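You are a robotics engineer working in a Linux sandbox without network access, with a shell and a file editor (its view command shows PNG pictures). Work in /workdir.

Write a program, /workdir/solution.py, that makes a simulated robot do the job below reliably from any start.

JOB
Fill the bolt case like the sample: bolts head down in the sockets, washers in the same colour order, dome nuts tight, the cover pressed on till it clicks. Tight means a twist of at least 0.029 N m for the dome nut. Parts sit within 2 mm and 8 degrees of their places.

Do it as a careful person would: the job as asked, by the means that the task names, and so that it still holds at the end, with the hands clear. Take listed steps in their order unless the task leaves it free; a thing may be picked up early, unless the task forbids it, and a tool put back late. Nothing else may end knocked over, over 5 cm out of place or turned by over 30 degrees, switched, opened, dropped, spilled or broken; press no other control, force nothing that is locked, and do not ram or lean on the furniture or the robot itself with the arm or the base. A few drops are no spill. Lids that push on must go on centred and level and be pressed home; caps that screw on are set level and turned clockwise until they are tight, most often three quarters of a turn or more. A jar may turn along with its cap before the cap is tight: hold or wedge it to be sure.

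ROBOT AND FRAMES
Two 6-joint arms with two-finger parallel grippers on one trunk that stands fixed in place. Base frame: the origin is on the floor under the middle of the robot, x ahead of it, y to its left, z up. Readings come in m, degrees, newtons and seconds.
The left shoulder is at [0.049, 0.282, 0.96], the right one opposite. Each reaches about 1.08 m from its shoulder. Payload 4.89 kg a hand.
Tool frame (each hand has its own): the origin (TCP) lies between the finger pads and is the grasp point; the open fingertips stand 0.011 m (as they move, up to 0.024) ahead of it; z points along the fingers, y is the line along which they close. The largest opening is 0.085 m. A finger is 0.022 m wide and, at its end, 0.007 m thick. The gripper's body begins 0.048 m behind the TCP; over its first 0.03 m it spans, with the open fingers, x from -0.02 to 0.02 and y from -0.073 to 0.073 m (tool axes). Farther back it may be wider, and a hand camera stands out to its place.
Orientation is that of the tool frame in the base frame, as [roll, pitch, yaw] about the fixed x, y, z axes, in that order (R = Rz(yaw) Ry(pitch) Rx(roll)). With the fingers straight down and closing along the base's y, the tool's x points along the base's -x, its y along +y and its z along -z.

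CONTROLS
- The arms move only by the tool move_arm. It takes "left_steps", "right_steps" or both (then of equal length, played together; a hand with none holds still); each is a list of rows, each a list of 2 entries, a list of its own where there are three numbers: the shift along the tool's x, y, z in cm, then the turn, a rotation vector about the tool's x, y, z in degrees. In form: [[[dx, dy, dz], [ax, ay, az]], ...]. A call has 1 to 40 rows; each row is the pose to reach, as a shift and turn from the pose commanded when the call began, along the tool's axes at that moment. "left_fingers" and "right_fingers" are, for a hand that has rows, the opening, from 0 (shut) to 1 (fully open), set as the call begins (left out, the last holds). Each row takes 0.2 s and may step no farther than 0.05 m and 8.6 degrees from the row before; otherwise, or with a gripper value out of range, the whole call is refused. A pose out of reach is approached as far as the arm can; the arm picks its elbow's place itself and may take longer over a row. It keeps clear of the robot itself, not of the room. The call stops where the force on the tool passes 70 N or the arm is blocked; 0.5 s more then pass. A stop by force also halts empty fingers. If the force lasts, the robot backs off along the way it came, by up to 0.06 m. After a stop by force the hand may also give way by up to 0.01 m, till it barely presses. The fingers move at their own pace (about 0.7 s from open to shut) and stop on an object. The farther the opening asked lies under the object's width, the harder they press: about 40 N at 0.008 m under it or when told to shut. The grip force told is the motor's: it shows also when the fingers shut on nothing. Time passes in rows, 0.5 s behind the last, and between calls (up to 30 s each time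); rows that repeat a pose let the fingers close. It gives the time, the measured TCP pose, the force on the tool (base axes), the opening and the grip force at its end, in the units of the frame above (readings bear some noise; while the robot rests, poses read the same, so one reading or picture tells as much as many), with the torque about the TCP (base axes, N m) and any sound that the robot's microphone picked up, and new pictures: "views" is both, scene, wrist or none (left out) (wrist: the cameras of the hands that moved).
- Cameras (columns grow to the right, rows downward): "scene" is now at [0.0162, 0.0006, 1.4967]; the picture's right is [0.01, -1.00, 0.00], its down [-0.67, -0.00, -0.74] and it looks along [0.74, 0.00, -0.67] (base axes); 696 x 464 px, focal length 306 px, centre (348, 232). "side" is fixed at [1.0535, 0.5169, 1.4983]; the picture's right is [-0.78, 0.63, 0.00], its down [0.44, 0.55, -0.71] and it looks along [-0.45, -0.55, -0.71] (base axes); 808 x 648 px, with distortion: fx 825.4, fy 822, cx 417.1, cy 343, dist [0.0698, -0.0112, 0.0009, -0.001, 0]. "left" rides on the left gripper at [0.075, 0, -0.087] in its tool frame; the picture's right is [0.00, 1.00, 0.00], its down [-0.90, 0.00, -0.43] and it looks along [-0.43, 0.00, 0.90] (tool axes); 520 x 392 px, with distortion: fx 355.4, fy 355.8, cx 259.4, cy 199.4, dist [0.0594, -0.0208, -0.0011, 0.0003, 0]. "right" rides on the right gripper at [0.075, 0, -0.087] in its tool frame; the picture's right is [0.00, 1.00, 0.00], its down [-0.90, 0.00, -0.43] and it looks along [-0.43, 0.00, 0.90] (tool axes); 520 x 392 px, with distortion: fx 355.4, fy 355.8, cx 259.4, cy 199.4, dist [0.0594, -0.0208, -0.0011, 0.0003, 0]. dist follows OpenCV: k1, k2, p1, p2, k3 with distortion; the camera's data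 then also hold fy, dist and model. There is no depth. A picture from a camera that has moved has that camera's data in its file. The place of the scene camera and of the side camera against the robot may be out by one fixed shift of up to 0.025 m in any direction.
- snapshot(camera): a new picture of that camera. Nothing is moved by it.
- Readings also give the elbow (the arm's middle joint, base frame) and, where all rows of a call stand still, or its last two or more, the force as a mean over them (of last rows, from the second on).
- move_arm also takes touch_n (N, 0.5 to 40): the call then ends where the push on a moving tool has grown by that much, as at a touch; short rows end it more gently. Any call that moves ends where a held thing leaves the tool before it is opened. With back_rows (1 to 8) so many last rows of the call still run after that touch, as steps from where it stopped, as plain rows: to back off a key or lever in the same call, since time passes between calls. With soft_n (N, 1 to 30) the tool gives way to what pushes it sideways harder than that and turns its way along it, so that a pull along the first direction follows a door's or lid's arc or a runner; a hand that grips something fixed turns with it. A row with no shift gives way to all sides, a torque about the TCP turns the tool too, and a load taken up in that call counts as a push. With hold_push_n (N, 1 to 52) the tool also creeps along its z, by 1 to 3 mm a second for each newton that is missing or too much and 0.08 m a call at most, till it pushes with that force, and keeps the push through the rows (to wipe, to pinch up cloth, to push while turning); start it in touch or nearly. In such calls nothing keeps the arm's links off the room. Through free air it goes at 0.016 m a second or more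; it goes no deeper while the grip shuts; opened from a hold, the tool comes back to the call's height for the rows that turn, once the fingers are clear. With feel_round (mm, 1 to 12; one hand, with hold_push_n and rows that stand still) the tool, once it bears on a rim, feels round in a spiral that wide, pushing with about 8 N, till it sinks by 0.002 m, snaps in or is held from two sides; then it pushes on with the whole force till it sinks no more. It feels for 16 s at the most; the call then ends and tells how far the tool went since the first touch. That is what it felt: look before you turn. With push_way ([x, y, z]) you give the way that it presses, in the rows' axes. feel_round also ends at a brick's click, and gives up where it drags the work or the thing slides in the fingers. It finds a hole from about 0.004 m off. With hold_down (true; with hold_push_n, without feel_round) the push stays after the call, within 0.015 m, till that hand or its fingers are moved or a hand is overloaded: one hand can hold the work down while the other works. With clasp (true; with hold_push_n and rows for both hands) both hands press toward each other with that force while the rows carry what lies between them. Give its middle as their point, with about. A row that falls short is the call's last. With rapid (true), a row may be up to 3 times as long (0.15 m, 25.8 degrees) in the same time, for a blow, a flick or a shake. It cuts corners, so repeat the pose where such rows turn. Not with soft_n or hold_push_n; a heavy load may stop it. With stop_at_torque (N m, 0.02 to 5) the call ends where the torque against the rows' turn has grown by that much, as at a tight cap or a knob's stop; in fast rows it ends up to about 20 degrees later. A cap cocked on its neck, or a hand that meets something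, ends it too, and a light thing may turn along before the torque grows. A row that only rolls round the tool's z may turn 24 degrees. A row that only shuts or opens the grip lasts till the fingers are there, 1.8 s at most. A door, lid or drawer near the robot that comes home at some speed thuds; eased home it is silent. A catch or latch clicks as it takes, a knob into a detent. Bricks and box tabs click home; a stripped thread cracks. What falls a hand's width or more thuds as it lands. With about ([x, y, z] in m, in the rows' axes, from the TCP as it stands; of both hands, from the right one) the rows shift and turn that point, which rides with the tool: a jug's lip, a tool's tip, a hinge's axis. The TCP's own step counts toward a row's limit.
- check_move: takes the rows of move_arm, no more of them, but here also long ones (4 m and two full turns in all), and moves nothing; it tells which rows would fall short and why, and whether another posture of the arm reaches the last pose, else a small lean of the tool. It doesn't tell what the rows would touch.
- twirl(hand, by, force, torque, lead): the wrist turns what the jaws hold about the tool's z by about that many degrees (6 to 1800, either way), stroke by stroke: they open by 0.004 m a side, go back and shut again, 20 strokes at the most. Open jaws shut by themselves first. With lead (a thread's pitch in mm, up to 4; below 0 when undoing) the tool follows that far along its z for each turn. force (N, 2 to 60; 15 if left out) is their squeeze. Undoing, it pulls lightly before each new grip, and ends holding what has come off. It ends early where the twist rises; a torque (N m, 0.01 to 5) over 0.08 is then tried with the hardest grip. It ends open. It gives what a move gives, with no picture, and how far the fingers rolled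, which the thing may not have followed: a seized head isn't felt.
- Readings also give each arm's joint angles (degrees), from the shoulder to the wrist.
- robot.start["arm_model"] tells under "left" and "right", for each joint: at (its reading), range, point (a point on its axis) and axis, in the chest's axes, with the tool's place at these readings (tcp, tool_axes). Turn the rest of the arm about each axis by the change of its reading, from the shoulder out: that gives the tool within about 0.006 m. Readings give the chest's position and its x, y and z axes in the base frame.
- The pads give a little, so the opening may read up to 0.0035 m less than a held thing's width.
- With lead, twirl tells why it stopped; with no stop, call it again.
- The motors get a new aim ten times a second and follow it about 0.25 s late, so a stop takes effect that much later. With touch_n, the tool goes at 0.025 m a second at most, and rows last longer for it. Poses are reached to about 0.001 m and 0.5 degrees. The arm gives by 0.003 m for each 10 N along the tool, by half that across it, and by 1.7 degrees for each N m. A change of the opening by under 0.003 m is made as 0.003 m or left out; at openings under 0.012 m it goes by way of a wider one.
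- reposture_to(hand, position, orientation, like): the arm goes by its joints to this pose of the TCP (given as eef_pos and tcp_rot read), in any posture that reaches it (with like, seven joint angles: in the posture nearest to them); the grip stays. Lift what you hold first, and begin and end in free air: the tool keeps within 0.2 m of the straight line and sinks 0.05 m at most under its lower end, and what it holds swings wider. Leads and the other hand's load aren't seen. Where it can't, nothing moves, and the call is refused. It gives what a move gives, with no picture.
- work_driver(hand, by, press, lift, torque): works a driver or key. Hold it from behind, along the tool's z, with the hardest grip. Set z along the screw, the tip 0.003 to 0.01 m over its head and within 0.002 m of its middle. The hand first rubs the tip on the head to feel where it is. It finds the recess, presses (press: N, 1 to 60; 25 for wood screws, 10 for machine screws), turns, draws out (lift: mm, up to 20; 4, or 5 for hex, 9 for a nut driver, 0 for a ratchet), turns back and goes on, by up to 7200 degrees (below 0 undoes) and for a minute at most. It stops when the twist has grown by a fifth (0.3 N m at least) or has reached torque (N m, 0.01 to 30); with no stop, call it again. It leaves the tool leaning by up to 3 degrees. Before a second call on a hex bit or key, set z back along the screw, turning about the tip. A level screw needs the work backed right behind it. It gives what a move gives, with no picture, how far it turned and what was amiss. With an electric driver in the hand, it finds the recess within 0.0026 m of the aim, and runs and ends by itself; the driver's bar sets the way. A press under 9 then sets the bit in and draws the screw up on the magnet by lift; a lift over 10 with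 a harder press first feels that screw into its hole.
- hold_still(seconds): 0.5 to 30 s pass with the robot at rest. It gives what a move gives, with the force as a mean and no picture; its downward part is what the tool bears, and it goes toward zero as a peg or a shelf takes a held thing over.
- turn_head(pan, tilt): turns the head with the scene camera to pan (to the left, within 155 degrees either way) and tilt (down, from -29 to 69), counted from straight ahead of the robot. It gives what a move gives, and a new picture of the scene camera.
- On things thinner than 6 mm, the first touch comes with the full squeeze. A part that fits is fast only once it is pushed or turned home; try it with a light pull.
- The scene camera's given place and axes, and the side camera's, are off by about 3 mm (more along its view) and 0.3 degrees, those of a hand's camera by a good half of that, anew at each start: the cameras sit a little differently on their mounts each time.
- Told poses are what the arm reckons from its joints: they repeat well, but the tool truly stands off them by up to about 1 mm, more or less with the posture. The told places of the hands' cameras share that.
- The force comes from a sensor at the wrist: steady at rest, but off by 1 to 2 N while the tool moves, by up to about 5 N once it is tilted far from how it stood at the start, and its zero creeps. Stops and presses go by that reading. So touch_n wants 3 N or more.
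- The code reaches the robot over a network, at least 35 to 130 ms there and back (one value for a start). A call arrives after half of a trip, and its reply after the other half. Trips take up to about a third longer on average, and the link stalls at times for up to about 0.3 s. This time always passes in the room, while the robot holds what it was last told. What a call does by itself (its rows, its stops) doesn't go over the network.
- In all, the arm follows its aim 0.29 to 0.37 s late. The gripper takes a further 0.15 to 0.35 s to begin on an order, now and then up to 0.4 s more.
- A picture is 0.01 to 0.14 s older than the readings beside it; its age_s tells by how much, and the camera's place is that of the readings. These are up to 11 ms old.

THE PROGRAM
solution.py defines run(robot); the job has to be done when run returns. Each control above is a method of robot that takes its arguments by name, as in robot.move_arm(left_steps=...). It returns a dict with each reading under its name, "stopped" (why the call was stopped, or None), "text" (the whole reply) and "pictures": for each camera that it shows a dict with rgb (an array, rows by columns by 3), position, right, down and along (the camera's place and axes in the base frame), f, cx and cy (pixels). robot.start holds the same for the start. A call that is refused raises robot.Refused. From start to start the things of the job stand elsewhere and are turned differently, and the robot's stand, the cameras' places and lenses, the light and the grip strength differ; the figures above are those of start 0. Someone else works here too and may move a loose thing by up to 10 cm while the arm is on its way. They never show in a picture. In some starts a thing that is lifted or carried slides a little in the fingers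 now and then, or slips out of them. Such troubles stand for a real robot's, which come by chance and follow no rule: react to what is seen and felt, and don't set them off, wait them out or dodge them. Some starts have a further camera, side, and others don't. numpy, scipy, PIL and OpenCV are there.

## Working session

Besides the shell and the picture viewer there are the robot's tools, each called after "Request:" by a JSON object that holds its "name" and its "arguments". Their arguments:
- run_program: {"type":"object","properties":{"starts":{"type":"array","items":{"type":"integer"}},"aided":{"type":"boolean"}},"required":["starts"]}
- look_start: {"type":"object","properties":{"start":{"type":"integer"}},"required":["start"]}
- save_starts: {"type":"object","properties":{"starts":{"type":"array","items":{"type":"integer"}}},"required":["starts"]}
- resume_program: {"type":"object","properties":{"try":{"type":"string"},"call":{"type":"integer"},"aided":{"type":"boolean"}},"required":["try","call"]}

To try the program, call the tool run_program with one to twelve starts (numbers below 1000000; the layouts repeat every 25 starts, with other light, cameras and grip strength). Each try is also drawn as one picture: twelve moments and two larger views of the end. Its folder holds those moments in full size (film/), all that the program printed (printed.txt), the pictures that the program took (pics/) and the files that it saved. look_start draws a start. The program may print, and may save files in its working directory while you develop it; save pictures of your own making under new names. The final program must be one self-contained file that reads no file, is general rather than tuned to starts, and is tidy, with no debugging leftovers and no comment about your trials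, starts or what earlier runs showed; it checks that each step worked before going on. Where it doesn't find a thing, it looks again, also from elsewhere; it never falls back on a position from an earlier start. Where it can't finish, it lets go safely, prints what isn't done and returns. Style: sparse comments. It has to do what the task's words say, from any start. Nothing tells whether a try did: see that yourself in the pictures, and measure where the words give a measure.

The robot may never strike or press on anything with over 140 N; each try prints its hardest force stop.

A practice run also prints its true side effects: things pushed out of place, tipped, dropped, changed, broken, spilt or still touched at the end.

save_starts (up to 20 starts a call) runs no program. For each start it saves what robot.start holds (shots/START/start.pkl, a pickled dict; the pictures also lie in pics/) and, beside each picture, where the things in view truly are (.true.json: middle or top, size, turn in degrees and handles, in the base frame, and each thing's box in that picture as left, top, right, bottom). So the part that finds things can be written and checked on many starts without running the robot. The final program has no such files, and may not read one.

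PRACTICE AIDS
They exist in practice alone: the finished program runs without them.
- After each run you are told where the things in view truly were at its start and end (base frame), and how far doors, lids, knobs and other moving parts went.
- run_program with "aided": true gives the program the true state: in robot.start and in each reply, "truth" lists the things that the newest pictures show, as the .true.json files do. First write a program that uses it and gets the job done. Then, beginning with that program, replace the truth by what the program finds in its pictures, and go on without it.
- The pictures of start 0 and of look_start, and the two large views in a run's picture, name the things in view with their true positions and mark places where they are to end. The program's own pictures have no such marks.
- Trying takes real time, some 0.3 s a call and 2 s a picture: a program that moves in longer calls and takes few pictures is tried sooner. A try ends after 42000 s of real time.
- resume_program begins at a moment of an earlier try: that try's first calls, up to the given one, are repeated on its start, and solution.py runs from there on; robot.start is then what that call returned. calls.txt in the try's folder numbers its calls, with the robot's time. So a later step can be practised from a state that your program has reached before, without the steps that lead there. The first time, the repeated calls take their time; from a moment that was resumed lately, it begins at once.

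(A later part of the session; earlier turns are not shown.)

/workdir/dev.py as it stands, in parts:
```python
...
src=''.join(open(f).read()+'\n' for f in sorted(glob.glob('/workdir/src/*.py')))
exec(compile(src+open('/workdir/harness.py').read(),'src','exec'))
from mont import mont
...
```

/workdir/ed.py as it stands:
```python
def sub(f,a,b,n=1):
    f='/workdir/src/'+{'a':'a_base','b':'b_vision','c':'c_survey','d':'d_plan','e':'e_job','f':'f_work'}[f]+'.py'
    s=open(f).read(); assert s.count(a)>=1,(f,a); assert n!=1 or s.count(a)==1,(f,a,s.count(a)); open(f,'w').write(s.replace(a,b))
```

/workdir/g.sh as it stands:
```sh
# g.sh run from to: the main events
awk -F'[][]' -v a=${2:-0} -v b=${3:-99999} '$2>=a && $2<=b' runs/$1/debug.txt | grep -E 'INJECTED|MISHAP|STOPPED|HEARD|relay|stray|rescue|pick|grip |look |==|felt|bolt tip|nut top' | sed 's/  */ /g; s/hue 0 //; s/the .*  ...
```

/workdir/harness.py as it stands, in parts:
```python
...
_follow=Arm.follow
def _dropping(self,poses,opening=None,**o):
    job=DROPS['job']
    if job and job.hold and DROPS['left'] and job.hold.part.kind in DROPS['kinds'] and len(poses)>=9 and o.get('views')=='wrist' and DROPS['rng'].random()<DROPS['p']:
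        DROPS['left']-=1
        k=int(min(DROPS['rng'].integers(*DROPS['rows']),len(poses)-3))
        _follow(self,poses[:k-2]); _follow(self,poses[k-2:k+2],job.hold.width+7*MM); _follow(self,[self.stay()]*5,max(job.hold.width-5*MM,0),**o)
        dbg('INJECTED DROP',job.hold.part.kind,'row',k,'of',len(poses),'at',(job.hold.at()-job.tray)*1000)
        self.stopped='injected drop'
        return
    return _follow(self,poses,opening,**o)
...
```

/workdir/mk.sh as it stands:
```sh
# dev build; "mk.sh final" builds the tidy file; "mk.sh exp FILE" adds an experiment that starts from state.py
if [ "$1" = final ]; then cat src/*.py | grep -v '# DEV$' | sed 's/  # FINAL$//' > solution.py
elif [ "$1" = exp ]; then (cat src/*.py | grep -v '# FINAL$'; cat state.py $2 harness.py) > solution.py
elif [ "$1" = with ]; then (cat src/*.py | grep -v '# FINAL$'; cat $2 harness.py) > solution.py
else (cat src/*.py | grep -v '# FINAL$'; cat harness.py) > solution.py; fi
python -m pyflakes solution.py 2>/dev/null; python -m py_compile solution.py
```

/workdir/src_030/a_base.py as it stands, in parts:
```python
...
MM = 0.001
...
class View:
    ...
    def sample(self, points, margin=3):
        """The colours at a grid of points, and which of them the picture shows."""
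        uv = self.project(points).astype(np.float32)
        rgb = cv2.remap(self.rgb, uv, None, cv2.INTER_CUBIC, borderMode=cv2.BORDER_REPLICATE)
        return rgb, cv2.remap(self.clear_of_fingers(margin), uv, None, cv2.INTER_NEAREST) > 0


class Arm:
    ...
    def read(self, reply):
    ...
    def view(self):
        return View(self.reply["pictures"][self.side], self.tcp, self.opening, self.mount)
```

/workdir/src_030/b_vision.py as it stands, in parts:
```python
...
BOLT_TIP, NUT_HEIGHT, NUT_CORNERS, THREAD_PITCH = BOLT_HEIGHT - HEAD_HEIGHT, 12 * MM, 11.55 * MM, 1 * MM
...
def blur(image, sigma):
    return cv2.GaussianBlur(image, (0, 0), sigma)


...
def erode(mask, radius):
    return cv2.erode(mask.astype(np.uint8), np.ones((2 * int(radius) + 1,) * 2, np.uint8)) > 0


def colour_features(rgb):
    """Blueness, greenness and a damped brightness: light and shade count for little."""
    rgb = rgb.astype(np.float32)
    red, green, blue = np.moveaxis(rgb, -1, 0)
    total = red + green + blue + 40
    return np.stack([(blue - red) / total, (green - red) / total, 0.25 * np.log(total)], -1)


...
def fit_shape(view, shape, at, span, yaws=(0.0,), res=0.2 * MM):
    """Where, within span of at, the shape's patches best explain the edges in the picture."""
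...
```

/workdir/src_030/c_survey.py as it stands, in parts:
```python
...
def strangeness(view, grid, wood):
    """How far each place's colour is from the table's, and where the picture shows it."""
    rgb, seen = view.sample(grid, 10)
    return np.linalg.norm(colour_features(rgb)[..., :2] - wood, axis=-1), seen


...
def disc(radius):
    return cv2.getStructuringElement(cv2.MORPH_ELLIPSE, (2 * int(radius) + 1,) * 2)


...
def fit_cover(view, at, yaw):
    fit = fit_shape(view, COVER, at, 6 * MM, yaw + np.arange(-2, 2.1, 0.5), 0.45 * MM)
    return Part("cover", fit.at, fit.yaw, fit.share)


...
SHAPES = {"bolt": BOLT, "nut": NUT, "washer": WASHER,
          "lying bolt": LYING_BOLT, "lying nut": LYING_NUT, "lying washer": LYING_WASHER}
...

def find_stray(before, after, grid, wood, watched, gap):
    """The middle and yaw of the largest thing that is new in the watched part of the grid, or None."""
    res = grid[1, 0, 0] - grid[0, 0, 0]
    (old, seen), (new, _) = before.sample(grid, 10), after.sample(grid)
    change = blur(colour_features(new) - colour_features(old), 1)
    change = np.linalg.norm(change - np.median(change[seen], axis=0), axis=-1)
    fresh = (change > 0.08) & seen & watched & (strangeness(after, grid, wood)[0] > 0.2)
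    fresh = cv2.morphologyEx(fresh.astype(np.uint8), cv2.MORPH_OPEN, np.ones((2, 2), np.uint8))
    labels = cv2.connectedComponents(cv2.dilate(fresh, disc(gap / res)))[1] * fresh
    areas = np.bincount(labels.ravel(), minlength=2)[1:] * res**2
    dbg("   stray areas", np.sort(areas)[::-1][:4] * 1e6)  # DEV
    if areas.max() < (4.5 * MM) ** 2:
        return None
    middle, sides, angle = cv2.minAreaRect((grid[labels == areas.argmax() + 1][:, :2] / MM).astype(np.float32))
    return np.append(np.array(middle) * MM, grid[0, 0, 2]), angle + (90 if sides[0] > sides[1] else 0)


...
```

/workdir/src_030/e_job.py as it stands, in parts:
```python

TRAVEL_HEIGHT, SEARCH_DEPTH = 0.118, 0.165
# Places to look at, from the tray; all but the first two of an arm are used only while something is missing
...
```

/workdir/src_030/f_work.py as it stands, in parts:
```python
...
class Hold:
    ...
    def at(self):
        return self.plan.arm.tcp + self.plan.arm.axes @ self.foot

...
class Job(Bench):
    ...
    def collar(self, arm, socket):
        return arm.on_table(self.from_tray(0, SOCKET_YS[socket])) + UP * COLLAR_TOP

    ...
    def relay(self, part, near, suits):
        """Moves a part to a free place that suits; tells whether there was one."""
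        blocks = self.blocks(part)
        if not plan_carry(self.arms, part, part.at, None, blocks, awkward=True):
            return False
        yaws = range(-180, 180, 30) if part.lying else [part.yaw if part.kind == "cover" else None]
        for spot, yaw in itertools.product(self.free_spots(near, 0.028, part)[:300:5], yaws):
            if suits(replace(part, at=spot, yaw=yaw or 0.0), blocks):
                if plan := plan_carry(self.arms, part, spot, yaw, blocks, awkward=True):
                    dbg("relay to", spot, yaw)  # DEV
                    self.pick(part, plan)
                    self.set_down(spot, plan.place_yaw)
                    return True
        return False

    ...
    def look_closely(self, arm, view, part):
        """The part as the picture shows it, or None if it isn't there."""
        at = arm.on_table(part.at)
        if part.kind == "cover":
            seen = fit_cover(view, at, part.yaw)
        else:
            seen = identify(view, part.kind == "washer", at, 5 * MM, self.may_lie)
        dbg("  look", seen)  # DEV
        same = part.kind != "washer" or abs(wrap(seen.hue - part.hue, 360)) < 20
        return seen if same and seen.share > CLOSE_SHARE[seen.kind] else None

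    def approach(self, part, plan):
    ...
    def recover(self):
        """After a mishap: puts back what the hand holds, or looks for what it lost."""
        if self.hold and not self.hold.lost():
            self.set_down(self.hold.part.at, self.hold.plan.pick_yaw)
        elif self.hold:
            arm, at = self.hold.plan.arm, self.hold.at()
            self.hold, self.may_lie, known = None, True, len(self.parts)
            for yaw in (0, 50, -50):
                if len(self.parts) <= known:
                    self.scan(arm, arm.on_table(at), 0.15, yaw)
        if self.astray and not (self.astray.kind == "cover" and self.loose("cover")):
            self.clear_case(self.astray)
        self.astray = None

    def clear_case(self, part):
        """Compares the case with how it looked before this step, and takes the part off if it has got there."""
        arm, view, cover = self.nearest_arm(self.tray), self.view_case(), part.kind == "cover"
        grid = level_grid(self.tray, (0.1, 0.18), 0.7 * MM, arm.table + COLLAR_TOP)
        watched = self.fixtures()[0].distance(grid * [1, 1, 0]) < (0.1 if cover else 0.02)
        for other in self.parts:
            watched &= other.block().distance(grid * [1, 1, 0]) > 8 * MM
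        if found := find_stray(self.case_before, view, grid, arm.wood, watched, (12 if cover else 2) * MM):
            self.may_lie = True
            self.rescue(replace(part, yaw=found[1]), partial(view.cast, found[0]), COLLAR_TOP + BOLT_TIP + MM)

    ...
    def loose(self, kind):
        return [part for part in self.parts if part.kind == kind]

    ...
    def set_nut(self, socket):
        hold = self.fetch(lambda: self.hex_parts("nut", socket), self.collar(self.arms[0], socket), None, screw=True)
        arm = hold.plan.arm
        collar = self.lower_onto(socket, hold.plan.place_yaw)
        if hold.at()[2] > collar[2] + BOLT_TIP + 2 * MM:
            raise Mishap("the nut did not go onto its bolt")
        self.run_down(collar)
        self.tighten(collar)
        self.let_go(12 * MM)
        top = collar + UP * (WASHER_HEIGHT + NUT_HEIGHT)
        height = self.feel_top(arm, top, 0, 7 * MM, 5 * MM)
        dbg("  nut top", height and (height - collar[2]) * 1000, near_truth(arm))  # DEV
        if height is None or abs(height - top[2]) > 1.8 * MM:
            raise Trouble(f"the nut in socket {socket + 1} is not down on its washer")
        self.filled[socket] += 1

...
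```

```bash
cd /workdir && cat > e1.py <<'E'
from ed import sub
sub('c','''def find_stray(before, after, grid, wood, watched, gap):
    """The middle and yaw of the largest thing that is new in the watched part of the grid, or None."""
    res = grid[1, 0, 0] - grid[0, 0, 0]
    (old, seen), (new, _) = before.sample(grid, 10), after.sample(grid)
    change = blur(colour_features(new) - colour_features(old), 1)
    change = np.linalg.norm(change - np.median(change[seen], axis=0), axis=-1)
    fresh = (change > 0.08) & seen & watched & (strangeness(after, grid, wood)[0] > 0.2)
''','''def find_stray(before, after, grid, wood, watched, kind):
    """The middle and yaw of a part that is new in the watched area of the grid, or None."""
    res = grid[1, 0, 0] - grid[0, 0, 0]
    gap, least = (12 if kind == "cover" else 2) * MM, (7 if kind in ("bolt", "nut") else 12) * MM
    (old, seen), (new, _) = before.sample(grid, 10), after.sample(grid)
    old, new = blur(colour_features(old), 1), blur(colour_features(new), 1)
    new -= np.median((new - old)[seen], axis=0)
    change = np.linalg.norm(new - np.clip(new, cv2.erode(old, disc(1)), cv2.dilate(old, disc(1))), axis=-1)
    fresh = (change > 0.05) & seen & watched & (strangeness(after, grid, wood)[0] > 0.2)
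''')
sub('c','areas.max() < (4.5 * MM) ** 2','areas.max() < least**2')
sub('f','watched, (12 if cover else 2) * MM)','watched, part.kind)')
sub('f','''        if hold.at()[2] > collar[2] + BOLT_TIP + 2 * MM:
''','''        if not -4 * MM < hold.at()[2] - collar[2] - BOLT_TIP < 2 * MM:
''')
sub('f','''            seen = fit_cover(view, at, part.yaw)
        else:
''','''            seen = fit_cover(view, at, part.yaw)
        elif view.tool[2, 2] > -0.7:
            # From so low down the kinds can't be told apart.
            fit = fit_shape(view, SHAPES[part.form], at, 3 * MM, part.yaw + np.arange(-10.0, 11, 5))
            return replace(part, at=fit.at, yaw=fit.yaw) if fit.share > 0.25 else None
        else:
''')
sub('f','''            if suits(replace(part, at=spot, yaw=yaw or 0.0), blocks):
''','''            if all(suits(replace(part, at=spot + [x * MM, y * MM, 0], yaw=(yaw or 0.0) + y), blocks)
                   for x, y in ((6, 6), (6, -6), (-5, 0))):
''')
sub('e','0.118, 0.165','0.118, 0.145')
sub('f','''            arm, at = self.hold.plan.arm, self.hold.at()
            self.hold, self.may_lie, known = None, True, len(self.parts)
            for yaw in (0, 50, -50):
                if len(self.parts) <= known:
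''','''            arm, at, kind = self.hold.plan.arm, self.hold.at(), self.hold.part.kind
            self.hold, self.may_lie, known = None, True, self.loose(kind)
            for yaw in (0, 50, -50):
                if all(part in known for part in self.loose(kind)):
''')
E
python e1.py && python - <<'E'
s=open('/workdir/harness.py').read()
s=s.replace("_follow(self,poses[:k-2]); _follow","_follow(self,poses[:k-2])\n        if self.stopped: return\n        _follow")
open('/workdir/harness.py','w').write(s)
E
grep -h "touch True" runs/02[67]_*/debug.txt runs/030*/debug.txt | grep "nut(" | sed 's/\].*\[/ /; s/\].*//' | awk '{print $NF}' | sort -n | sed -n '1,3p;$p'; sh mk.sh; df -h . | tail -1
```

```text
0.5
0.6
0.7
2.5
/dev/vda        252G  2.7G   79G   4% /
```

```bash
cd /workdir && grep -h "touch True" runs/02[67]_*/debug.txt runs/030*/debug.txt | grep "nut(" | python -c "
import sys,re
z=sorted(float(re.findall(r'\[([^\]]*)\]',l)[1].split()[2]) for l in sys.stdin); print(len(z),z[:4],z[-4:])"
```

```text
60 [6.3, 10.4, 10.9, 10.9] [11.7, 11.7, 11.8, 12.6]
```

```bash
cd /workdir && grep -E "touch True.* 6\.3\]" runs/02[67]_*/debug.txt runs/030*/debug.txt | cut -c1-200
```

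```text
runs/030_start0/debug.txt:[327]   touch True [ 0.2 -0.   6.3] [ 0.4 -0.8  1.2] wash(800,-63,820 y-167 t0) nut(799,-63,829 y45 t0)
```

Request:
{"name": "run_program", "arguments": {"starts": [23,24,25,26,27,28,29,30,31,32,33,34]}}

```text
start 23: the program ran to its end; ended at 1127 s after 441 calls; force stops 0; side effects: none; picture: runs/031_start23/film.png
truly, at the start (base frame, m): short plate bolt middle [0.849, 0.295, 0.808], turned 99.0 degrees; blue trim washer middle [0.821, 0.36, 0.803], turned 65.0 degrees; short plate bolt middle [0.823, -0.083, 0.808], turned 26.0 degrees; red trim washer middle [0.698, 0.183, 0.803], turned -71.0 degrees; short plate bolt middle [0.796, 0.202, 0.808], turned -30.0 degrees; purple trim washer middle [0.83, 0.255, 0.803], turned 99.0 degrees; short plate bolt middle [0.805, 0.171, 0.808], turned -7.0 degrees; green trim washer middle [0.74, 0.281, 0.803], turned 131.0 degrees; dome nut middle [0.711, -0.161, 0.806], turned 164.0 degrees; dome nut middle [0.864, -0.081, 0.806], turned 87.0 degrees; dome nut middle [0.771, -0.086, 0.806], turned 175.0 degrees; dome nut middle [0.674, -0.146, 0.806], turned -145.0 degrees; clear case cover middle [0.715, -0.004, 0.817], turned 91.0 degrees; bolt case tray middle [0.8, 0.045, 0.81], turned -90.0 degrees
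truly, at the end (base frame, m): short plate bolt middle [0.8, -0.013, 0.821], turned -33.0 degrees; blue trim washer middle [0.801, 0.101, 0.82], turned -71.0 degrees; short plate bolt middle [0.8, 0.064, 0.821], turned -152.0 degrees; red trim washer middle [0.8, 0.064, 0.82], turned 166.0 degrees; short plate bolt middle [0.8, 0.025, 0.821], turned -153.0 degrees; purple trim washer middle [0.8, 0.025, 0.82], turned -40.0 degrees; short plate bolt middle [0.8, 0.101, 0.821], turned -93.0 degrees; green trim washer middle [0.801, -0.012, 0.82], turned -1.0 degrees; dome nut middle [0.8, -0.013, 0.829], turned 33.0 degrees; dome nut middle [0.8, 0.064, 0.829], turned -73.0 degrees; dome nut middle [0.8, 0.101, 0.829], turned 13.0 degrees; dome nut middle [0.8, 0.026, 0.829], turned 90.0 degrees; clear case cover middle [0.8, 0.044, 0.824], turned 90.0 degrees
truly, parts that move: parcel scale tare button slides from 0 (shut) to 2 (open) mm: -0 at the start, -0 to -0 on the way, -0 at the end; navy box lid turns from 0 (shut) to 150 (open) degrees: -0 at the start, -0 to -0 on the way, -0 at the end
The case is filled and closed.

start 24: the program ran to its end; ended at 1040 s after 421 calls; force stops 0; side effects: none; picture: runs/031_start24/film.png
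truly, at the start (base frame, m): short plate bolt middle [0.762, 0.171, 0.808], turned 31.0 degrees; blue trim washer middle [0.745, 0.13, 0.803], turned 143.0 degrees; short plate bolt middle [0.953, 0.172, 0.808], turned -134.0 degrees; red trim washer middle [0.759, 0.074, 0.803], turned 48.0 degrees; short plate bolt middle [0.931, 0.078, 0.808], turned 142.0 degrees; purple trim washer middle [0.906, 0.208, 0.803], turned 86.0 degrees; short plate bolt middle [0.742, 0.014, 0.808], turned 180.0 degrees; green trim washer middle [0.807, 0.186, 0.803], turned 140.0 degrees; dome nut middle [0.706, -0.035, 0.806], turned 33.0 degrees; dome nut middle [0.885, -0.274, 0.806], turned -178.0 degrees; dome nut middle [0.791, 0.034, 0.806], turned 139.0 degrees; dome nut middle [0.803, -0.251, 0.806], turned 5.0 degrees; clear case cover middle [0.766, -0.128, 0.817], turned -83.0 degrees
truly, at the end (base frame, m): short plate bolt middle [0.85, -0.124, 0.821], turned -93.0 degrees; blue trim washer middle [0.849, -0.048, 0.82], turned 7.0 degrees; short plate bolt middle [0.85, -0.086, 0.821], turned 27.0 degrees; red trim washer middle [0.849, -0.086, 0.82], turned -148.0 degrees; short plate bolt middle [0.85, -0.048, 0.821], turned 27.0 degrees; purple trim washer middle [0.85, -0.124, 0.82], turned -63.0 degrees; short plate bolt middle [0.85, -0.162, 0.821], turned 27.0 degrees; green trim washer middle [0.85, -0.162, 0.82], turned 6.0 degrees; dome nut middle [0.85, -0.162, 0.829], turned -97.0 degrees; dome nut middle [0.85, -0.048, 0.829], turned 37.0 degrees; dome nut middle [0.85, -0.124, 0.829], turned -10.0 degrees; dome nut middle [0.85, -0.086, 0.829], turned 154.0 degrees; clear case cover middle [0.85, -0.105, 0.824], turned -90.0 degrees
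truly, parts that move: parcel scale tare button slides from 0 (shut) to 2 (open) mm: -0 at the start, -0 to -0 on the way, -0 at the end; navy box lid turns from 0 (shut) to 150 (open) degrees: -0 at the start, -0 to -0 on the way, -0 at the end
The case is filled and closed.

start 25: the program ran to its end; ended at 1135 s after 451 calls; force stops 0; side effects: none; picture: runs/031_start25/film.png
truly, at the start (base frame, m): short plate bolt middle [0.772, 0.265, 0.808], turned 87.0 degrees; blue trim washer middle [0.706, 0.177, 0.803], turned 92.0 degrees; short plate bolt middle [0.742, -0.201, 0.808], turned 65.0 degrees; red trim washer middle [0.768, 0.203, 0.803], turned 68.0 degrees; short plate bolt middle [0.817, 0.252, 0.808], turned -137.0 degrees; purple trim washer middle [0.736, 0.255, 0.803], turned -92.0 degrees; short plate bolt middle [0.705, 0.217, 0.808], turned 70.0 degrees; green trim washer middle [0.811, 0.146, 0.803], turned 136.0 degrees; dome nut middle [0.778, -0.147, 0.806], turned -98.0 degrees; dome nut middle [0.867, -0.206, 0.806], turned 45.0 degrees; dome nut middle [0.912, -0.23, 0.806], turned 61.0 degrees; dome nut middle [0.782, -0.201, 0.806], turned 43.0 degrees; clear case cover middle [0.716, 0.051, 0.817], turned -86.0 degrees; cardboard offcut middle [0.975, 0.25, 0.801], turned -80.0 degrees; navy box lid middle [0.999, 0.482, 0.839], turned to -0.0 degrees (shut 0.0, open 150.0); navy box middle [1.001, 0.482, 0.82], turned -88.0 degrees
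truly, at the end (base frame, m): short plate bolt middle [0.8, 0.014, 0.821], turned -94.0 degrees; blue trim washer middle [0.8, 0.052, 0.82], turned -47.0 degrees; short plate bolt middle [0.8, -0.024, 0.821], turned -33.0 degrees; red trim washer middle [0.8, 0.014, 0.82], turned -113.0 degrees; short plate bolt middle [0.8, -0.062, 0.821], turned 86.0 degrees; purple trim washer middle [0.801, -0.024, 0.82], turned 132.0 degrees; short plate bolt middle [0.8, 0.052, 0.821], turned -34.0 degrees; green trim washer middle [0.8, -0.062, 0.82], turned 12.0 degrees; dome nut middle [0.8, 0.052, 0.829], turned 148.0 degrees; dome nut middle [0.8, -0.024, 0.829], turned -88.0 degrees; dome nut middle [0.8, 0.014, 0.829], turned -150.0 degrees; dome nut middle [0.8, -0.062, 0.829], turned -102.0 degrees; clear case cover middle [0.8, -0.005, 0.824], turned -90.0 degrees
truly, parts that move: navy box lid turns from 0 (shut) to 150 (open) degrees: -0 at the start, -0 to -0 on the way, -0 at the end; parcel scale tare button slides from 0 (shut) to 2 (open) mm: -0 at the start, -0 to -0 on the way, -0 at the end
The case is filled and closed.

start 26: the program ran to its end; ended at 1133 s after 477 calls; force stops 0; side effects: none; picture: runs/031_start26/film.png
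truly, at the start (base frame, m): short plate bolt middle [0.837, 0.061, 0.808], turned -94.0 degrees; blue trim washer middle [0.915, 0.105, 0.803], turned -131.0 degrees; short plate bolt middle [0.683, 0.089, 0.808], turned 82.0 degrees; red trim washer middle [0.756, 0.052, 0.803], turned -7.0 degrees; short plate bolt middle [0.71, 0.164, 0.808], turned -148.0 degrees; purple trim washer middle [0.897, 0.039, 0.803], turned -68.0 degrees; short plate bolt middle [0.878, 0.077, 0.808], turned 40.0 degrees; green trim washer middle [0.744, 0.117, 0.803], turned -45.0 degrees; dome nut middle [0.762, -0.336, 0.806], turned -81.0 degrees; dome nut middle [0.87, -0.277, 0.806], turned 122.0 degrees; dome nut middle [0.832, -0.253, 0.806], turned 130.0 degrees; dome nut middle [0.766, -0.246, 0.806], turned -117.0 degrees; clear case cover middle [0.691, -0.128, 0.817], turned 79.0 degrees; bolt case tray middle [0.8, -0.105, 0.81], turned -90.0 degrees; finished sample middle [0.895, -0.105, 0.834], turned -90.0 degrees
truly, at the end (base frame, m): short plate bolt middle [0.8, -0.124, 0.821], turned 87.0 degrees; blue trim washer middle [0.801, -0.049, 0.82], turned 106.0 degrees; short plate bolt middle [0.8, -0.162, 0.821], turned -33.0 degrees; red trim washer middle [0.8, -0.087, 0.82], turned -142.0 degrees; short plate bolt middle [0.8, -0.048, 0.821], turned 87.0 degrees; purple trim washer middle [0.801, -0.125, 0.82], turned 139.0 degrees; short plate bolt middle [0.8, -0.086, 0.821], turned -93.0 degrees; green trim washer middle [0.8, -0.162, 0.82], turned 172.0 degrees; dome nut middle [0.8, -0.162, 0.829], turned 134.0 degrees; dome nut middle [0.8, -0.048, 0.829], turned -31.0 degrees; dome nut middle [0.8, -0.086, 0.829], turned 14.0 degrees; dome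 nut middle [0.8, -0.124, 0.829], turned 25.0 degrees; clear case cover middle [0.8, -0.105, 0.824], turned 90.0 degrees
truly, parts that move: parcel scale tare button slides from 0 (shut) to 2 (open) mm: -0 at the start, -0 to -0 on the way, -0 at the end
The case is filled and closed.

start 27: the program ran to its end; ended at 1141 s after 453 calls; force stops 0; side effects: none; picture: runs/031_start27/film.png
truly, at the start (base frame, m): short plate bolt middle [0.833, 0.203, 0.808], turned 121.0 degrees; blue trim washer middle [0.746, 0.175, 0.803], turned 81.0 degrees; short plate bolt middle [0.677, 0.217, 0.808], turned 168.0 degrees; red trim washer middle [0.695, -0.213, 0.803], turned 168.0 degrees; short plate bolt middle [0.893, 0.197, 0.808], turned -120.0 degrees; purple trim washer middle [0.687, 0.132, 0.803], turned -166.0 degrees; short plate bolt middle [0.901, -0.162, 0.808], turned 154.0 degrees; green trim washer middle [0.793, 0.284, 0.803], turned -128.0 degrees; dome nut middle [0.737, -0.167, 0.806], turned 64.0 degrees; dome nut middle [0.869, -0.235, 0.806], turned 37.0 degrees; dome nut middle [0.768, -0.229, 0.806], turned 64.0 degrees; dome nut middle [0.866, -0.133, 0.806], turned 162.0 degrees; clear case cover middle [0.708, -0.029, 0.817], turned -93.0 degrees; bolt case tray middle [0.8, -0.005, 0.81], turned -90.0 degrees
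truly, at the end (base frame, m): short plate bolt middle [0.8, 0.014, 0.821], turned -32.0 degrees; blue trim washer middle [0.799, 0.052, 0.82], turned -38.0 degrees; short plate bolt middle [0.8, -0.062, 0.821], turned 27.0 degrees; red trim washer middle [0.8, 0.014, 0.82], turned 65.0 degrees; short plate bolt middle [0.8, 0.052, 0.821], turned 87.0 degrees; purple trim washer middle [0.8, -0.024, 0.82], turned 11.0 degrees; short plate bolt middle [0.8, -0.024, 0.821], turned -33.0 degrees; green trim washer middle [0.8, -0.062, 0.82], turned 78.0 degrees; dome nut middle [0.8, -0.062, 0.829], turned -77.0 degrees; dome nut middle [0.8, -0.024, 0.829], turned -152.0 degrees; dome nut middle [0.8, 0.014, 0.829], turned -30.0 degrees; dome nut middle [0.8, 0.052, 0.829], turned 16.0 degrees; clear case cover middle [0.8, -0.005, 0.824], turned -90.0 degrees
truly, parts that move: parcel scale tare button slides from 0 (shut) to 2 (open) mm: -0 at the start, -0 to -0 on the way, -0 at the end
The case is filled and closed.

start 28: the program ran to its end; ended at 1080 s after 449 calls; force stops 0; side effects: none; picture: runs/031_start28/film.png
truly, at the start (base frame, m): short plate bolt middle [0.869, 0.39, 0.808], turned -93.0 degrees; blue trim washer middle [0.884, 0.345, 0.803], turned 110.0 degrees; short plate bolt middle [0.967, 0.234, 0.808], turned 139.0 degrees; red trim washer middle [0.819, 0.27, 0.803], turned 166.0 degrees; short plate bolt middle [0.839, -0.094, 0.808], turned -77.0 degrees; purple trim washer middle [0.73, 0.321, 0.803], turned -97.0 degrees; short plate bolt middle [0.856, 0.262, 0.808], turned 110.0 degrees; green trim washer middle [0.962, -0.045, 0.803], turned -93.0 degrees; dome nut middle [0.798, -0.066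, 0.806], turned -76.0 degrees; dome nut middle [0.774, -0.096, 0.806], turned -50.0 degrees; dome nut middle [0.973, -0.088, 0.806], turned -86.0 degrees; dome nut middle [0.837, -0.131, 0.806], turned -127.0 degrees; clear case cover middle [0.754, 0.1, 0.817], turned -97.0 degrees
truly, at the end (base frame, m): short plate bolt middle [0.85, 0.076, 0.821], turned 148.0 degrees; blue trim washer middle [0.851, 0.152, 0.82], turned -29.0 degrees; short plate bolt middle [0.85, 0.152, 0.821], turned -33.0 degrees; red trim washer middle [0.85, 0.114, 0.82], turned -31.0 degrees; short plate bolt middle [0.85, 0.114, 0.821], turned 87.0 degrees; purple trim washer middle [0.851, 0.076, 0.82], turned 125.0 degrees; short plate bolt middle [0.85, 0.038, 0.821], turned -34.0 degrees; green trim washer middle [0.85, 0.038, 0.82], turned 125.0 degrees; dome nut middle [0.85, 0.076, 0.829], turned 171.0 degrees; dome nut middle [0.85, 0.038, 0.829], turned 171.0 degrees; dome nut middle [0.85, 0.152, 0.829], turned -114.0 degrees; dome nut middle [0.85, 0.114, 0.829], turned 64.0 degrees; clear case cover middle [0.85, 0.095, 0.824], turned -90.0 degrees
truly, parts that move: parcel scale tare button slides from 0 (shut) to 2 (open) mm: -0 at the start, -0 to -0 on the way, -0 at the end; navy box lid turns from 0 (shut) to 150 (open) degrees: -0 at the start, -0 to -0 on the way, -0 at the end
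The case is filled and closed.

start 29: the program ran to its end; ended at 1202 s after 474 calls; force stops 0; side effects: none; picture: runs/031_start29/film.png
truly, at the start (base frame, m): short plate bolt middle [0.892, 0.211, 0.808], turned -103.0 degrees; blue trim washer middle [0.888, 0.352, 0.803], turned -178.0 degrees; short plate bolt middle [0.728, 0.299, 0.808], turned 174.0 degrees; red trim washer middle [0.766, 0.322, 0.803], turned -28.0 degrees; short plate bolt middle [0.92, 0.26, 0.808], turned -75.0 degrees; purple trim washer middle [0.792, 0.252, 0.803], turned -44.0 degrees; short plate bolt middle [0.789, 0.2, 0.808], turned -64.0 degrees; green trim washer middle [0.73, 0.155, 0.803], turned 19.0 degrees; dome nut middle [0.848, -0.118, 0.806], turned -47.0 degrees; dome nut middle [0.809, -0.136, 0.806], turned -10.0 degrees; dome nut middle [0.77, 0.152, 0.806], turned 79.0 degrees; dome nut middle [0.927, 0.191, 0.806], turned -146.0 degrees; clear case cover middle [0.755, 0.023, 0.817], turned -100.0 degrees; bolt case tray middle [0.85, 0.045, 0.81], turned -90.0 degrees
truly, at the end (base frame, m): short plate bolt middle [0.85, 0.064, 0.821], turned 146.0 degrees; blue trim washer middle [0.85, 0.101, 0.82], turned 49.0 degrees; short plate bolt middle [0.85, 0.026, 0.821], turned 27.0 degrees; red trim washer middle [0.85, 0.063, 0.82], turned -165.0 degrees; short plate bolt middle [0.85, -0.012, 0.821], turned 147.0 degrees; purple trim washer middle [0.85, 0.026, 0.82], turned -176.0 degrees; short plate bolt middle [0.85, 0.102, 0.821], turned -93.0 degrees; green trim washer middle [0.851, -0.012, 0.82], turned -96.0 degrees; dome nut middle [0.85, 0.102, 0.829], turned -175.0 degrees; dome nut middle [0.85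, 0.064, 0.829], turned -132.0 degrees; dome nut middle [0.85, -0.012, 0.829], turned -69.0 degrees; dome nut middle [0.85, 0.026, 0.829], turned 111.0 degrees; clear case cover middle [0.85, 0.045, 0.824], turned -90.0 degrees
truly, parts that move: parcel scale tare button slides from 0 (shut) to 2 (open) mm: -0 at the start, -0 to -0 on the way, -0 at the end; navy box lid turns from 0 (shut) to 150 (open) degrees: -0 at the start, -0 to -0 on the way, -0 at the end
The case is filled and closed.

start 30: the program ran to its end; ended at 1173 s after 447 calls; force stops 0; side effects: none; picture: runs/031_start30/film.png
truly, at the start (base frame, m): short plate bolt middle [0.923, -0.121, 0.808], turned 96.0 degrees; blue trim washer middle [0.793, 0.222, 0.803], turned 159.0 degrees; short plate bolt middle [0.813, 0.153, 0.808], turned 24.0 degrees; red trim washer middle [0.79, -0.139, 0.803], turned 139.0 degrees; short plate bolt middle [0.859, 0.271, 0.808], turned 46.0 degrees; purple trim washer middle [0.908, 0.162, 0.803], turned 172.0 degrees; short plate bolt middle [0.727, 0.108, 0.808], turned -37.0 degrees; green trim washer middle [0.95, 0.16, 0.803], turned 29.0 degrees; dome nut middle [0.923, -0.237, 0.806], turned -69.0 degrees; dome nut middle [0.779, -0.199, 0.806], turned 170.0 degrees; dome nut middle [0.794, 0.12, 0.806], turned -144.0 degrees; dome nut middle [0.751, -0.163, 0.806], turned 76.0 degrees; clear case cover middle [0.747, -0.011, 0.817], turned -90.0 degrees
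truly, at the end (base frame, m): short plate bolt middle [0.85, 0.052, 0.821], turned -93.0 degrees; blue trim washer middle [0.85, 0.052, 0.82], turned 21.0 degrees; short plate bolt middle [0.85, 0.014, 0.821], turned -93.0 degrees; red trim washer middle [0.85, 0.014, 0.82], turned 15.0 degrees; short plate bolt middle [0.85, -0.024, 0.821], turned -93.0 degrees; purple trim washer middle [0.85, -0.025, 0.82], turned 47.0 degrees; short plate bolt middle [0.85, -0.062, 0.821], turned 147.0 degrees; green trim washer middle [0.851, -0.062, 0.82], turned -113.0 degrees; dome nut middle [0.85, -0.024, 0.829], turned 151.0 degrees; dome nut middle [0.85, -0.062, 0.829], turned 33.0 degrees; dome nut middle [0.85, 0.014, 0.829], turned 62.0 degrees; dome nut middle [0.85, 0.052, 0.829], turned -74.0 degrees; clear case cover middle [0.85, -0.005, 0.824], turned -90.0 degrees
truly, parts that move: parcel scale tare button slides from 0 (shut) to 2 (open) mm: -0 at the start, -0 to -0 on the way, -0 at the end
The case is filled and closed.

start 31: the program ran to its end; ended at 1080 s after 438 calls; force stops 0; side effects: none; picture: runs/031_start31/film.png
truly, at the start (base frame, m): short plate bolt middle [0.665, 0.003, 0.808], turned 46.0 degrees; blue trim washer middle [0.77, 0.162, 0.803], turned -53.0 degrees; short plate bolt middle [0.877, 0.123, 0.808], turned 130.0 degrees; red trim washer middle [0.725, 0.141, 0.803], turned 71.0 degrees; short plate bolt middle [0.673, 0.154, 0.808], turned 154.0 degrees; purple trim washer middle [0.814, 0.139, 0.803], turned 48.0 degrees; short plate bolt middle [0.922, 0.118, 0.808], turned 60.0 degrees; green trim washer middle [0.889, 0.081, 0.803], turned 105.0 degrees; dome nut middle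 [0.765, -0.254, 0.806], turned 137.0 degrees; dome nut middle [0.717, -0.248, 0.806], turned -3.0 degrees; dome nut middle [0.907, -0.284, 0.806], turned 137.0 degrees; dome nut middle [0.718, -0.278, 0.806], turned 122.0 degrees; clear case cover middle [0.703, -0.119, 0.817], turned -96.0 degrees; bolt case tray middle [0.8, -0.055, 0.81], turned -90.0 degrees; finished sample middle [0.895, -0.055, 0.834], turned -90.0 degrees
truly, at the end (base frame, m): short plate bolt middle [0.8, -0.112, 0.821], turned -93.0 degrees; blue trim washer middle [0.8, 0.002, 0.82], turned -170.0 degrees; short plate bolt middle [0.8, -0.036, 0.821], turned -32.0 degrees; red trim washer middle [0.801, -0.036, 0.82], turned -77.0 degrees; short plate bolt middle [0.8, -0.074, 0.821], turned 27.0 degrees; purple trim washer middle [0.8, -0.075, 0.82], turned -87.0 degrees; short plate bolt middle [0.8, 0.002, 0.821], turned -93.0 degrees; green trim washer middle [0.8, -0.112, 0.82], turned 27.0 degrees; dome nut middle [0.8, -0.074, 0.829], turned 19.0 degrees; dome nut middle [0.8, -0.036, 0.829], turned -159.0 degrees; dome nut middle [0.8, -0.112, 0.829], turned 24.0 degrees; dome nut middle [0.8, 0.002, 0.829], turned -26.0 degrees; clear case cover middle [0.8, -0.055, 0.824], turned -90.0 degrees
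truly, parts that move: parcel scale tare button slides from 0 (shut) to 2 (open) mm: -0 at the start, -0 to -0 on the way, -0 at the end
The case is filled and closed.

start 32: the program ran to its end; ended at 1165 s after 441 calls; force stops 0; side effects: none; picture: runs/031_start32/film.png
truly, at the start (base frame, m): short plate bolt middle [0.83, -0.159, 0.808], turned 138.0 degrees; blue trim washer middle [0.718, 0.144, 0.803], turned -161.0 degrees; short plate bolt middle [0.734, 0.279, 0.808], turned -97.0 degrees; red trim washer middle [0.9, 0.183, 0.803], turned 20.0 degrees; short plate bolt middle [0.875, 0.112, 0.808], turned 148.0 degrees; purple trim washer middle [0.716, 0.057, 0.803], turned 126.0 degrees; short plate bolt middle [0.778, 0.16, 0.808], turned -94.0 degrees; green trim washer middle [0.836, 0.304, 0.803], turned 140.0 degrees; dome nut middle [0.79, -0.209, 0.806], turned -23.0 degrees; dome nut middle [0.754, -0.198, 0.806], turned -16.0 degrees; dome nut middle [0.886, -0.244, 0.806], turned 18.0 degrees; dome nut middle [0.754, -0.152, 0.806], turned -172.0 degrees; clear case cover middle [0.699, -0.064, 0.817], turned -94.0 degrees; bolt case tray middle [0.8, -0.005, 0.81], turned -90.0 degrees
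truly, at the end (base frame, m): short plate bolt middle [0.8, -0.024, 0.821], turned 28.0 degrees; blue trim washer middle [0.8, 0.052, 0.82], turned 77.0 degrees; short plate bolt middle [0.8, 0.014, 0.821], turned 148.0 degrees; red trim washer middle [0.799, 0.014, 0.82], turned -102.0 degrees; short plate bolt middle [0.8, 0.052, 0.821], turned 86.0 degrees; purple trim washer middle [0.799, -0.024, 0.82], turned -73.0 degrees; short plate bolt middle [0.8, -0.062, 0.821], turned 147.0 degrees; green trim washer middle [0.8, -0.062, 0.82], turned 8.0 degrees; dome nut middle [0.8, 0.014, 0.829], turned -141.0 degrees; dome nut middle [0.8, -0.024, 0.829], turned -145.0 degrees; dome nut middle [0.8, 0.052, 0.829], turned -83.0 degrees; dome nut middle [0.8, -0.062, 0.829], turned 55.0 degrees; clear case cover middle [0.8, -0.005, 0.824], turned -90.0 degrees
truly, parts that move: parcel scale tare button slides from 0 (shut) to 2 (open) mm: -0 at the start, -0 to -0 on the way, -0 at the end; navy box lid turns from 0 (shut) to 150 (open) degrees: -0 at the start, -0 to -0 on the way, -0 at the end
The case is filled and closed.

start 33: the program ran to its end; ended at 1184 s after 447 calls; force stops 0; side effects: none; picture: runs/031_start33/film.png
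truly, at the start (base frame, m): short plate bolt middle [0.964, 0.217, 0.808], turned -83.0 degrees; blue trim washer middle [0.801, 0.184, 0.803], turned -160.0 degrees; short plate bolt middle [0.711, -0.018, 0.808], turned 64.0 degrees; red trim washer middle [0.882, 0.297, 0.803], turned 141.0 degrees; short plate bolt middle [0.927, -0.129, 0.808], turned -20.0 degrees; purple trim washer middle [0.731, 0.149, 0.803], turned 107.0 degrees; short plate bolt middle [0.769, 0.265, 0.808], turned 36.0 degrees; green trim washer middle [0.885, 0.207, 0.803], turned -62.0 degrees; dome nut middle [0.821, -0.198, 0.806], turned 85.0 degrees; dome nut middle [0.778, 0.112, 0.806], turned -8.0 degrees; dome nut middle [0.901, -0.176, 0.806], turned -8.0 degrees; dome nut middle [0.754, -0.241, 0.806], turned 35.0 degrees; clear case cover middle [0.767, -0.005, 0.817], turned -85.0 degrees
truly, at the end (base frame, m): short plate bolt middle [0.85, -0.024, 0.821], turned 87.0 degrees; blue trim washer middle [0.851, 0.052, 0.82], turned 16.0 degrees; short plate bolt middle [0.85, -0.062, 0.821], turned -93.0 degrees; red trim washer middle [0.85, 0.014, 0.82], turned -55.0 degrees; short plate bolt middle [0.85, 0.052, 0.821], turned 87.0 degrees; purple trim washer middle [0.851, -0.024, 0.82], turned -80.0 degrees; short plate bolt middle [0.85, 0.014, 0.821], turned -153.0 degrees; green trim washer middle [0.85, -0.062, 0.82], turned 151.0 degrees; dome nut middle [0.85, -0.024, 0.829], turned -94.0 degrees; dome nut middle [0.85, 0.052, 0.829], turned -137.0 degrees; dome nut middle [0.85, 0.014, 0.829], turned 149.0 degrees; dome nut middle [0.85, -0.062, 0.829], turned -102.0 degrees; clear case cover middle [0.85, -0.005, 0.824], turned -90.0 degrees
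truly, parts that move: parcel scale tare button slides from 0 (shut) to 2 (open) mm: -0 at the start, -0 to -0 on the way, -0 at the end; navy box lid turns from 0 (shut) to 150 (open) degrees: -0 at the start, -0 to -0 on the way, -0 at the end
The case is filled and closed.

start 34: the program ran to its end; ended at 1200 s after 488 calls; force stops 0; side effects: none; picture: runs/031_start34/film.png
truly, at the start (base frame, m): short plate bolt middle [0.801, 0.28, 0.808], turned -32.0 degrees; blue trim washer middle [0.738, 0.274, 0.803], turned -91.0 degrees; short plate bolt middle [0.833, 0.352, 0.808], turned 41.0 degrees; red trim washer middle [0.883, 0.162, 0.803], turned -177.0 degrees; short plate bolt middle [0.855, 0.21, 0.808], turned -26.0 degrees; purple trim washer middle [0.904, 0.247, 0.803], turned 0.0 degrees; short plate bolt middle [0.876, -0.076, 0.808], turned 111.0 degrees; green trim washer middle [0.817, 0.197, 0.803], turned 178.0 degrees; dome nut middle [0.695, -0.05, 0.806], turned -147.0 degrees; dome nut middle [0.791, -0.089, 0.806], turned 172.0 degrees; dome nut middle [0.7, -0.084, 0.806], turned 119.0 degrees; dome nut middle [0.681, -0.143, 0.806], turned -118.0 degrees; clear case cover middle [0.703, 0.076, 0.817], turned 69.0 degrees; bolt case tray middle [0.8, 0.045, 0.81], turned -90.0 degrees
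truly, at the end (base frame, m): short plate bolt middle [0.8, 0.064, 0.821], turned -153.0 degrees; blue trim washer middle [0.8, 0.102, 0.82], turned 61.0 degrees; short plate bolt middle [0.8, 0.026, 0.821], turned -153.0 degrees; red trim washer middle [0.8, 0.064, 0.82], turned 130.0 degrees; short plate bolt middle [0.8, -0.012, 0.821], turned -153.0 degrees; purple trim washer middle [0.8, 0.026, 0.82], turned 158.0 degrees; short plate bolt middle [0.8, 0.102, 0.821], turned -93.0 degrees; green trim washer middle [0.799, -0.012, 0.82], turned 53.0 degrees; dome nut middle [0.8, -0.012, 0.829], turned 106.0 degrees; dome nut middle [0.8, 0.064, 0.829], turned 18.0 degrees; dome nut middle [0.8, 0.026, 0.829], turned -77.0 degrees; dome nut middle [0.8, 0.102, 0.829], turned 104.0 degrees; clear case cover middle [0.8, 0.045, 0.824], turned 90.0 degrees
truly, parts that move: parcel scale tare button slides from 0 (shut) to 2 (open) mm: -0 at the start, -0 to -0 on the way, -0 at the end; navy box lid turns from 0 (shut) to 150 (open) degrees: -0 at the start, -0 to -0 on the way, -0 at the end
The case is filled and closed.
```

```bash
cd /workdir && cp -r src src_031; for s in 23 24 25 26 27 28 29 30 31 32 33 34; do echo "$s: $(grep -E 'MISHAP|STOPPED|relay|rescue|felt|real time' runs/031_start$s/debug.txt | cut -c1-90 | tr '\n' ';')"; done
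```

```text
23: [225] MISHAP the nut slid in the fingers;[441] real time 1496;
24: [421] real time 1358;
25: [451] real time 1439;
26: [37] STOPPED stopped in row 5 (right hand): the held thing left the tool; the commanded po;[37] MISHAP the right arm stopped in row 5 (right hand): the held thing left the tool; the;[477] real time 1502;
27: [453] real time 1522;
28: [360] relay to [ 0.7304 -0.0153  0.7998] None;[449] real time 1412;
29: [66] STOPPED stopped in row 13 (left hand): the held thing left the tool; the commanded po;[66] MISHAP the left arm stopped in row 13 (left hand): the held thing left the tool; the ;[70] rescue lying bolt [832.7  76.9 813.1] yaw 90 sh 0.89 hue 0 b 0.34 13.5 left 38.71 -7.;[97] relay to [ 0.7507 -0.1152  0.7996] -90;[474] real time 1623;
30: [106] MISHAP the grip missed the washer;[108] MISHAP the washer was not where it had been;[447] real time 1469;
31: [438] real time 1374;
32: [129] relay to [0.7004 0.075  0.7996] -90;[132] MISHAP the washer was not where it had been;[441] real time 1551;
33: [447] real time 1556;
34: [87] MISHAP the grip missed the bolt;[88] MISHAP the bolt was a lying nut at 88 degrees;[160] STOPPED stopped in row 9 (left hand): the held thing left the tool; the commanded po;[160] MISHAP the left arm stopped in row 9 (left hand): the held thing left the tool; the ;[305] MISHAP the nut slid in the fingers;[373] relay to [ 0.6902 -0.0544  0.7994] -120;[488] real time 1589;
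```

View /workdir/runs/031_start34/film.png

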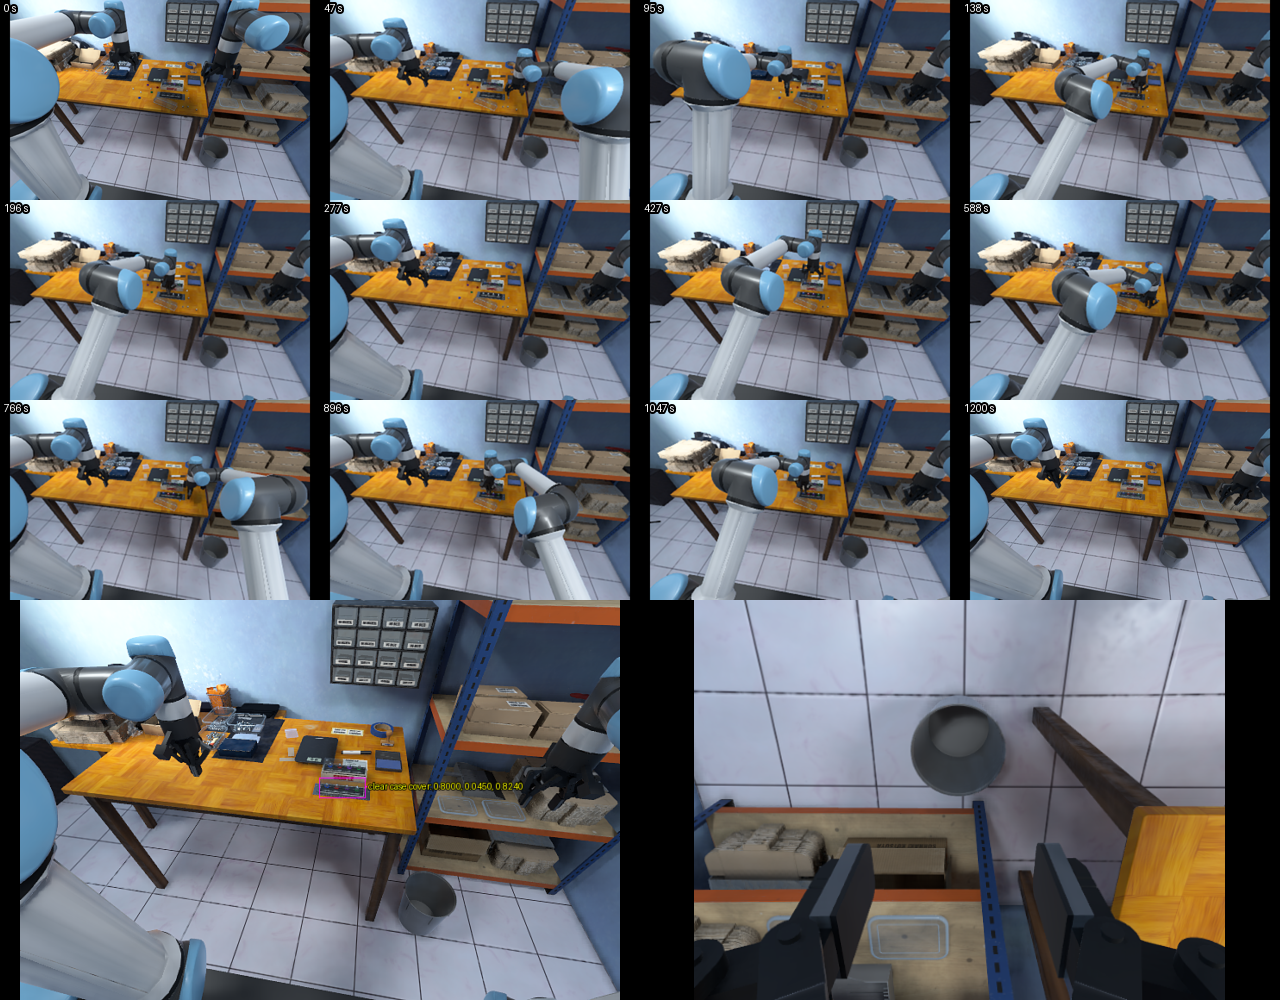

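```bash
cd /workdir && ls runs/031_start34 runs/031_start34/film | head -40; sh g.sh 031_start34 82 112 150; echo; sh g.sh 031_start30 100 116 150; echo; sh g.sh 031_start32 125 140 150
```

```text
runs/031_start34:
calls.txt
debug.txt
film
film.png
log.pkl
pics
printed.txt
solution.py
states.pkl

runs/031_start34/film:
00_0s.png
01_47s.png
02_95s.png
03_138s.png
04_196s.png
05_277s.png
06_427s.png
07_588s.png
08_766s.png
09_896s.png
10_1047s.png
11_1200s.png
[83] look bolt [876.1 -76.8 799.2] yaw 52 sh 0.76 b 0.23
[86] grip 0 25.2 [ 0.1707 -0.3668 0.4254] 
[87] MISHAP the grip missed the bolt
[87] pick bolt [876.1 -76.8 799.2] yaw 52 sh 0.86 b 0.23 right 10.19 2 5 66.56 45.03
[88] look lying nut [871.2 -80.4 799.2] yaw 88 sh 0.36 b -0.07
[88] MISHAP the bolt was a lying nut at 88 degrees
[88] pick bolt [ 831.3 -116.5 799.2] yaw 44 sh 0.76 b 0.05 right 7.179 2 5 14.01 0.03122
[89] look bolt [ 830.9 -116.6 799.2] yaw 43 sh 0.78 b 0.36
[92] grip 5.5 28.5 [-0.248 0.3493 -0.2746] 
[101] bolt tip 11.82 
[101] == washer 1 271
[103] pick washer [817.3 197.6 799.7] yaw 0 sh 0.82 hue 144 b 0.00 left 7.252 0 0 -15 -15
[104] look washer [816.8 197.6 799.7] yaw 0 sh 0.62 hue 147 b 0.00
[107] grip 19.9 31 [ 0.5028 -0.3171 0.0187] 

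[100] pick washer [946.5 161.8 800.3] yaw 0 sh 0.58 hue 145 b 0.00 left 15.25 4 10 -15 -15
[102] look washer [949.7 160.6 798.8] yaw 0 sh 0.47 hue 148 b 0.00
[105] grip 0 25.3 [ 0.0641 -0.4319 -0.4203] 
[106] MISHAP the grip missed the washer
[106] pick washer [949.7 160.6 798.8] yaw 0 sh 0.58 hue 148 b 0.00 left 15.24 4 10 -15 -15
[107] look washer [951.3 163.7 798.8] yaw 0 sh 0.02 hue 33 b 0.00
[108] MISHAP the washer was not where it had been
[108] pick washer [923.7 240.6 798.8] yaw 0 sh 0.81 hue 145 b 0.00 left 15.21 4 10 0 -15
[109] look washer [923.2 240.7 798.8] yaw 0 sh 0.53 hue 148 b 0.00
[112] grip 19.6 30.5 [-0.1375 -0.783 0.4797] 

[128] == washer 3 432.4
[129] relay to [0.7004 0.075 0.7996] -90
[129] pick lying washer [893.4 183.4 799.4] yaw 1 sh 0.46 hue 33 b 0.00 left 6.866 0 0 0.9919 -90
[131] look washer [899.7 183.4 799.4] yaw 0 sh 0.43 hue -1 b 0.00
[132] MISHAP the washer was not where it had been
[132] pick washer [899.3 183.3 799.4] yaw 0 sh 0.59 hue 1 b 0.00 left 5.818 0 0 -15 -15
[133] look washer [899.5 183.2 799.4] yaw 0 sh 0.36 hue -1 b 0.00
[136] grip 19.1 21.1 [-0.3326 -0.2095 -0.3753] 
```

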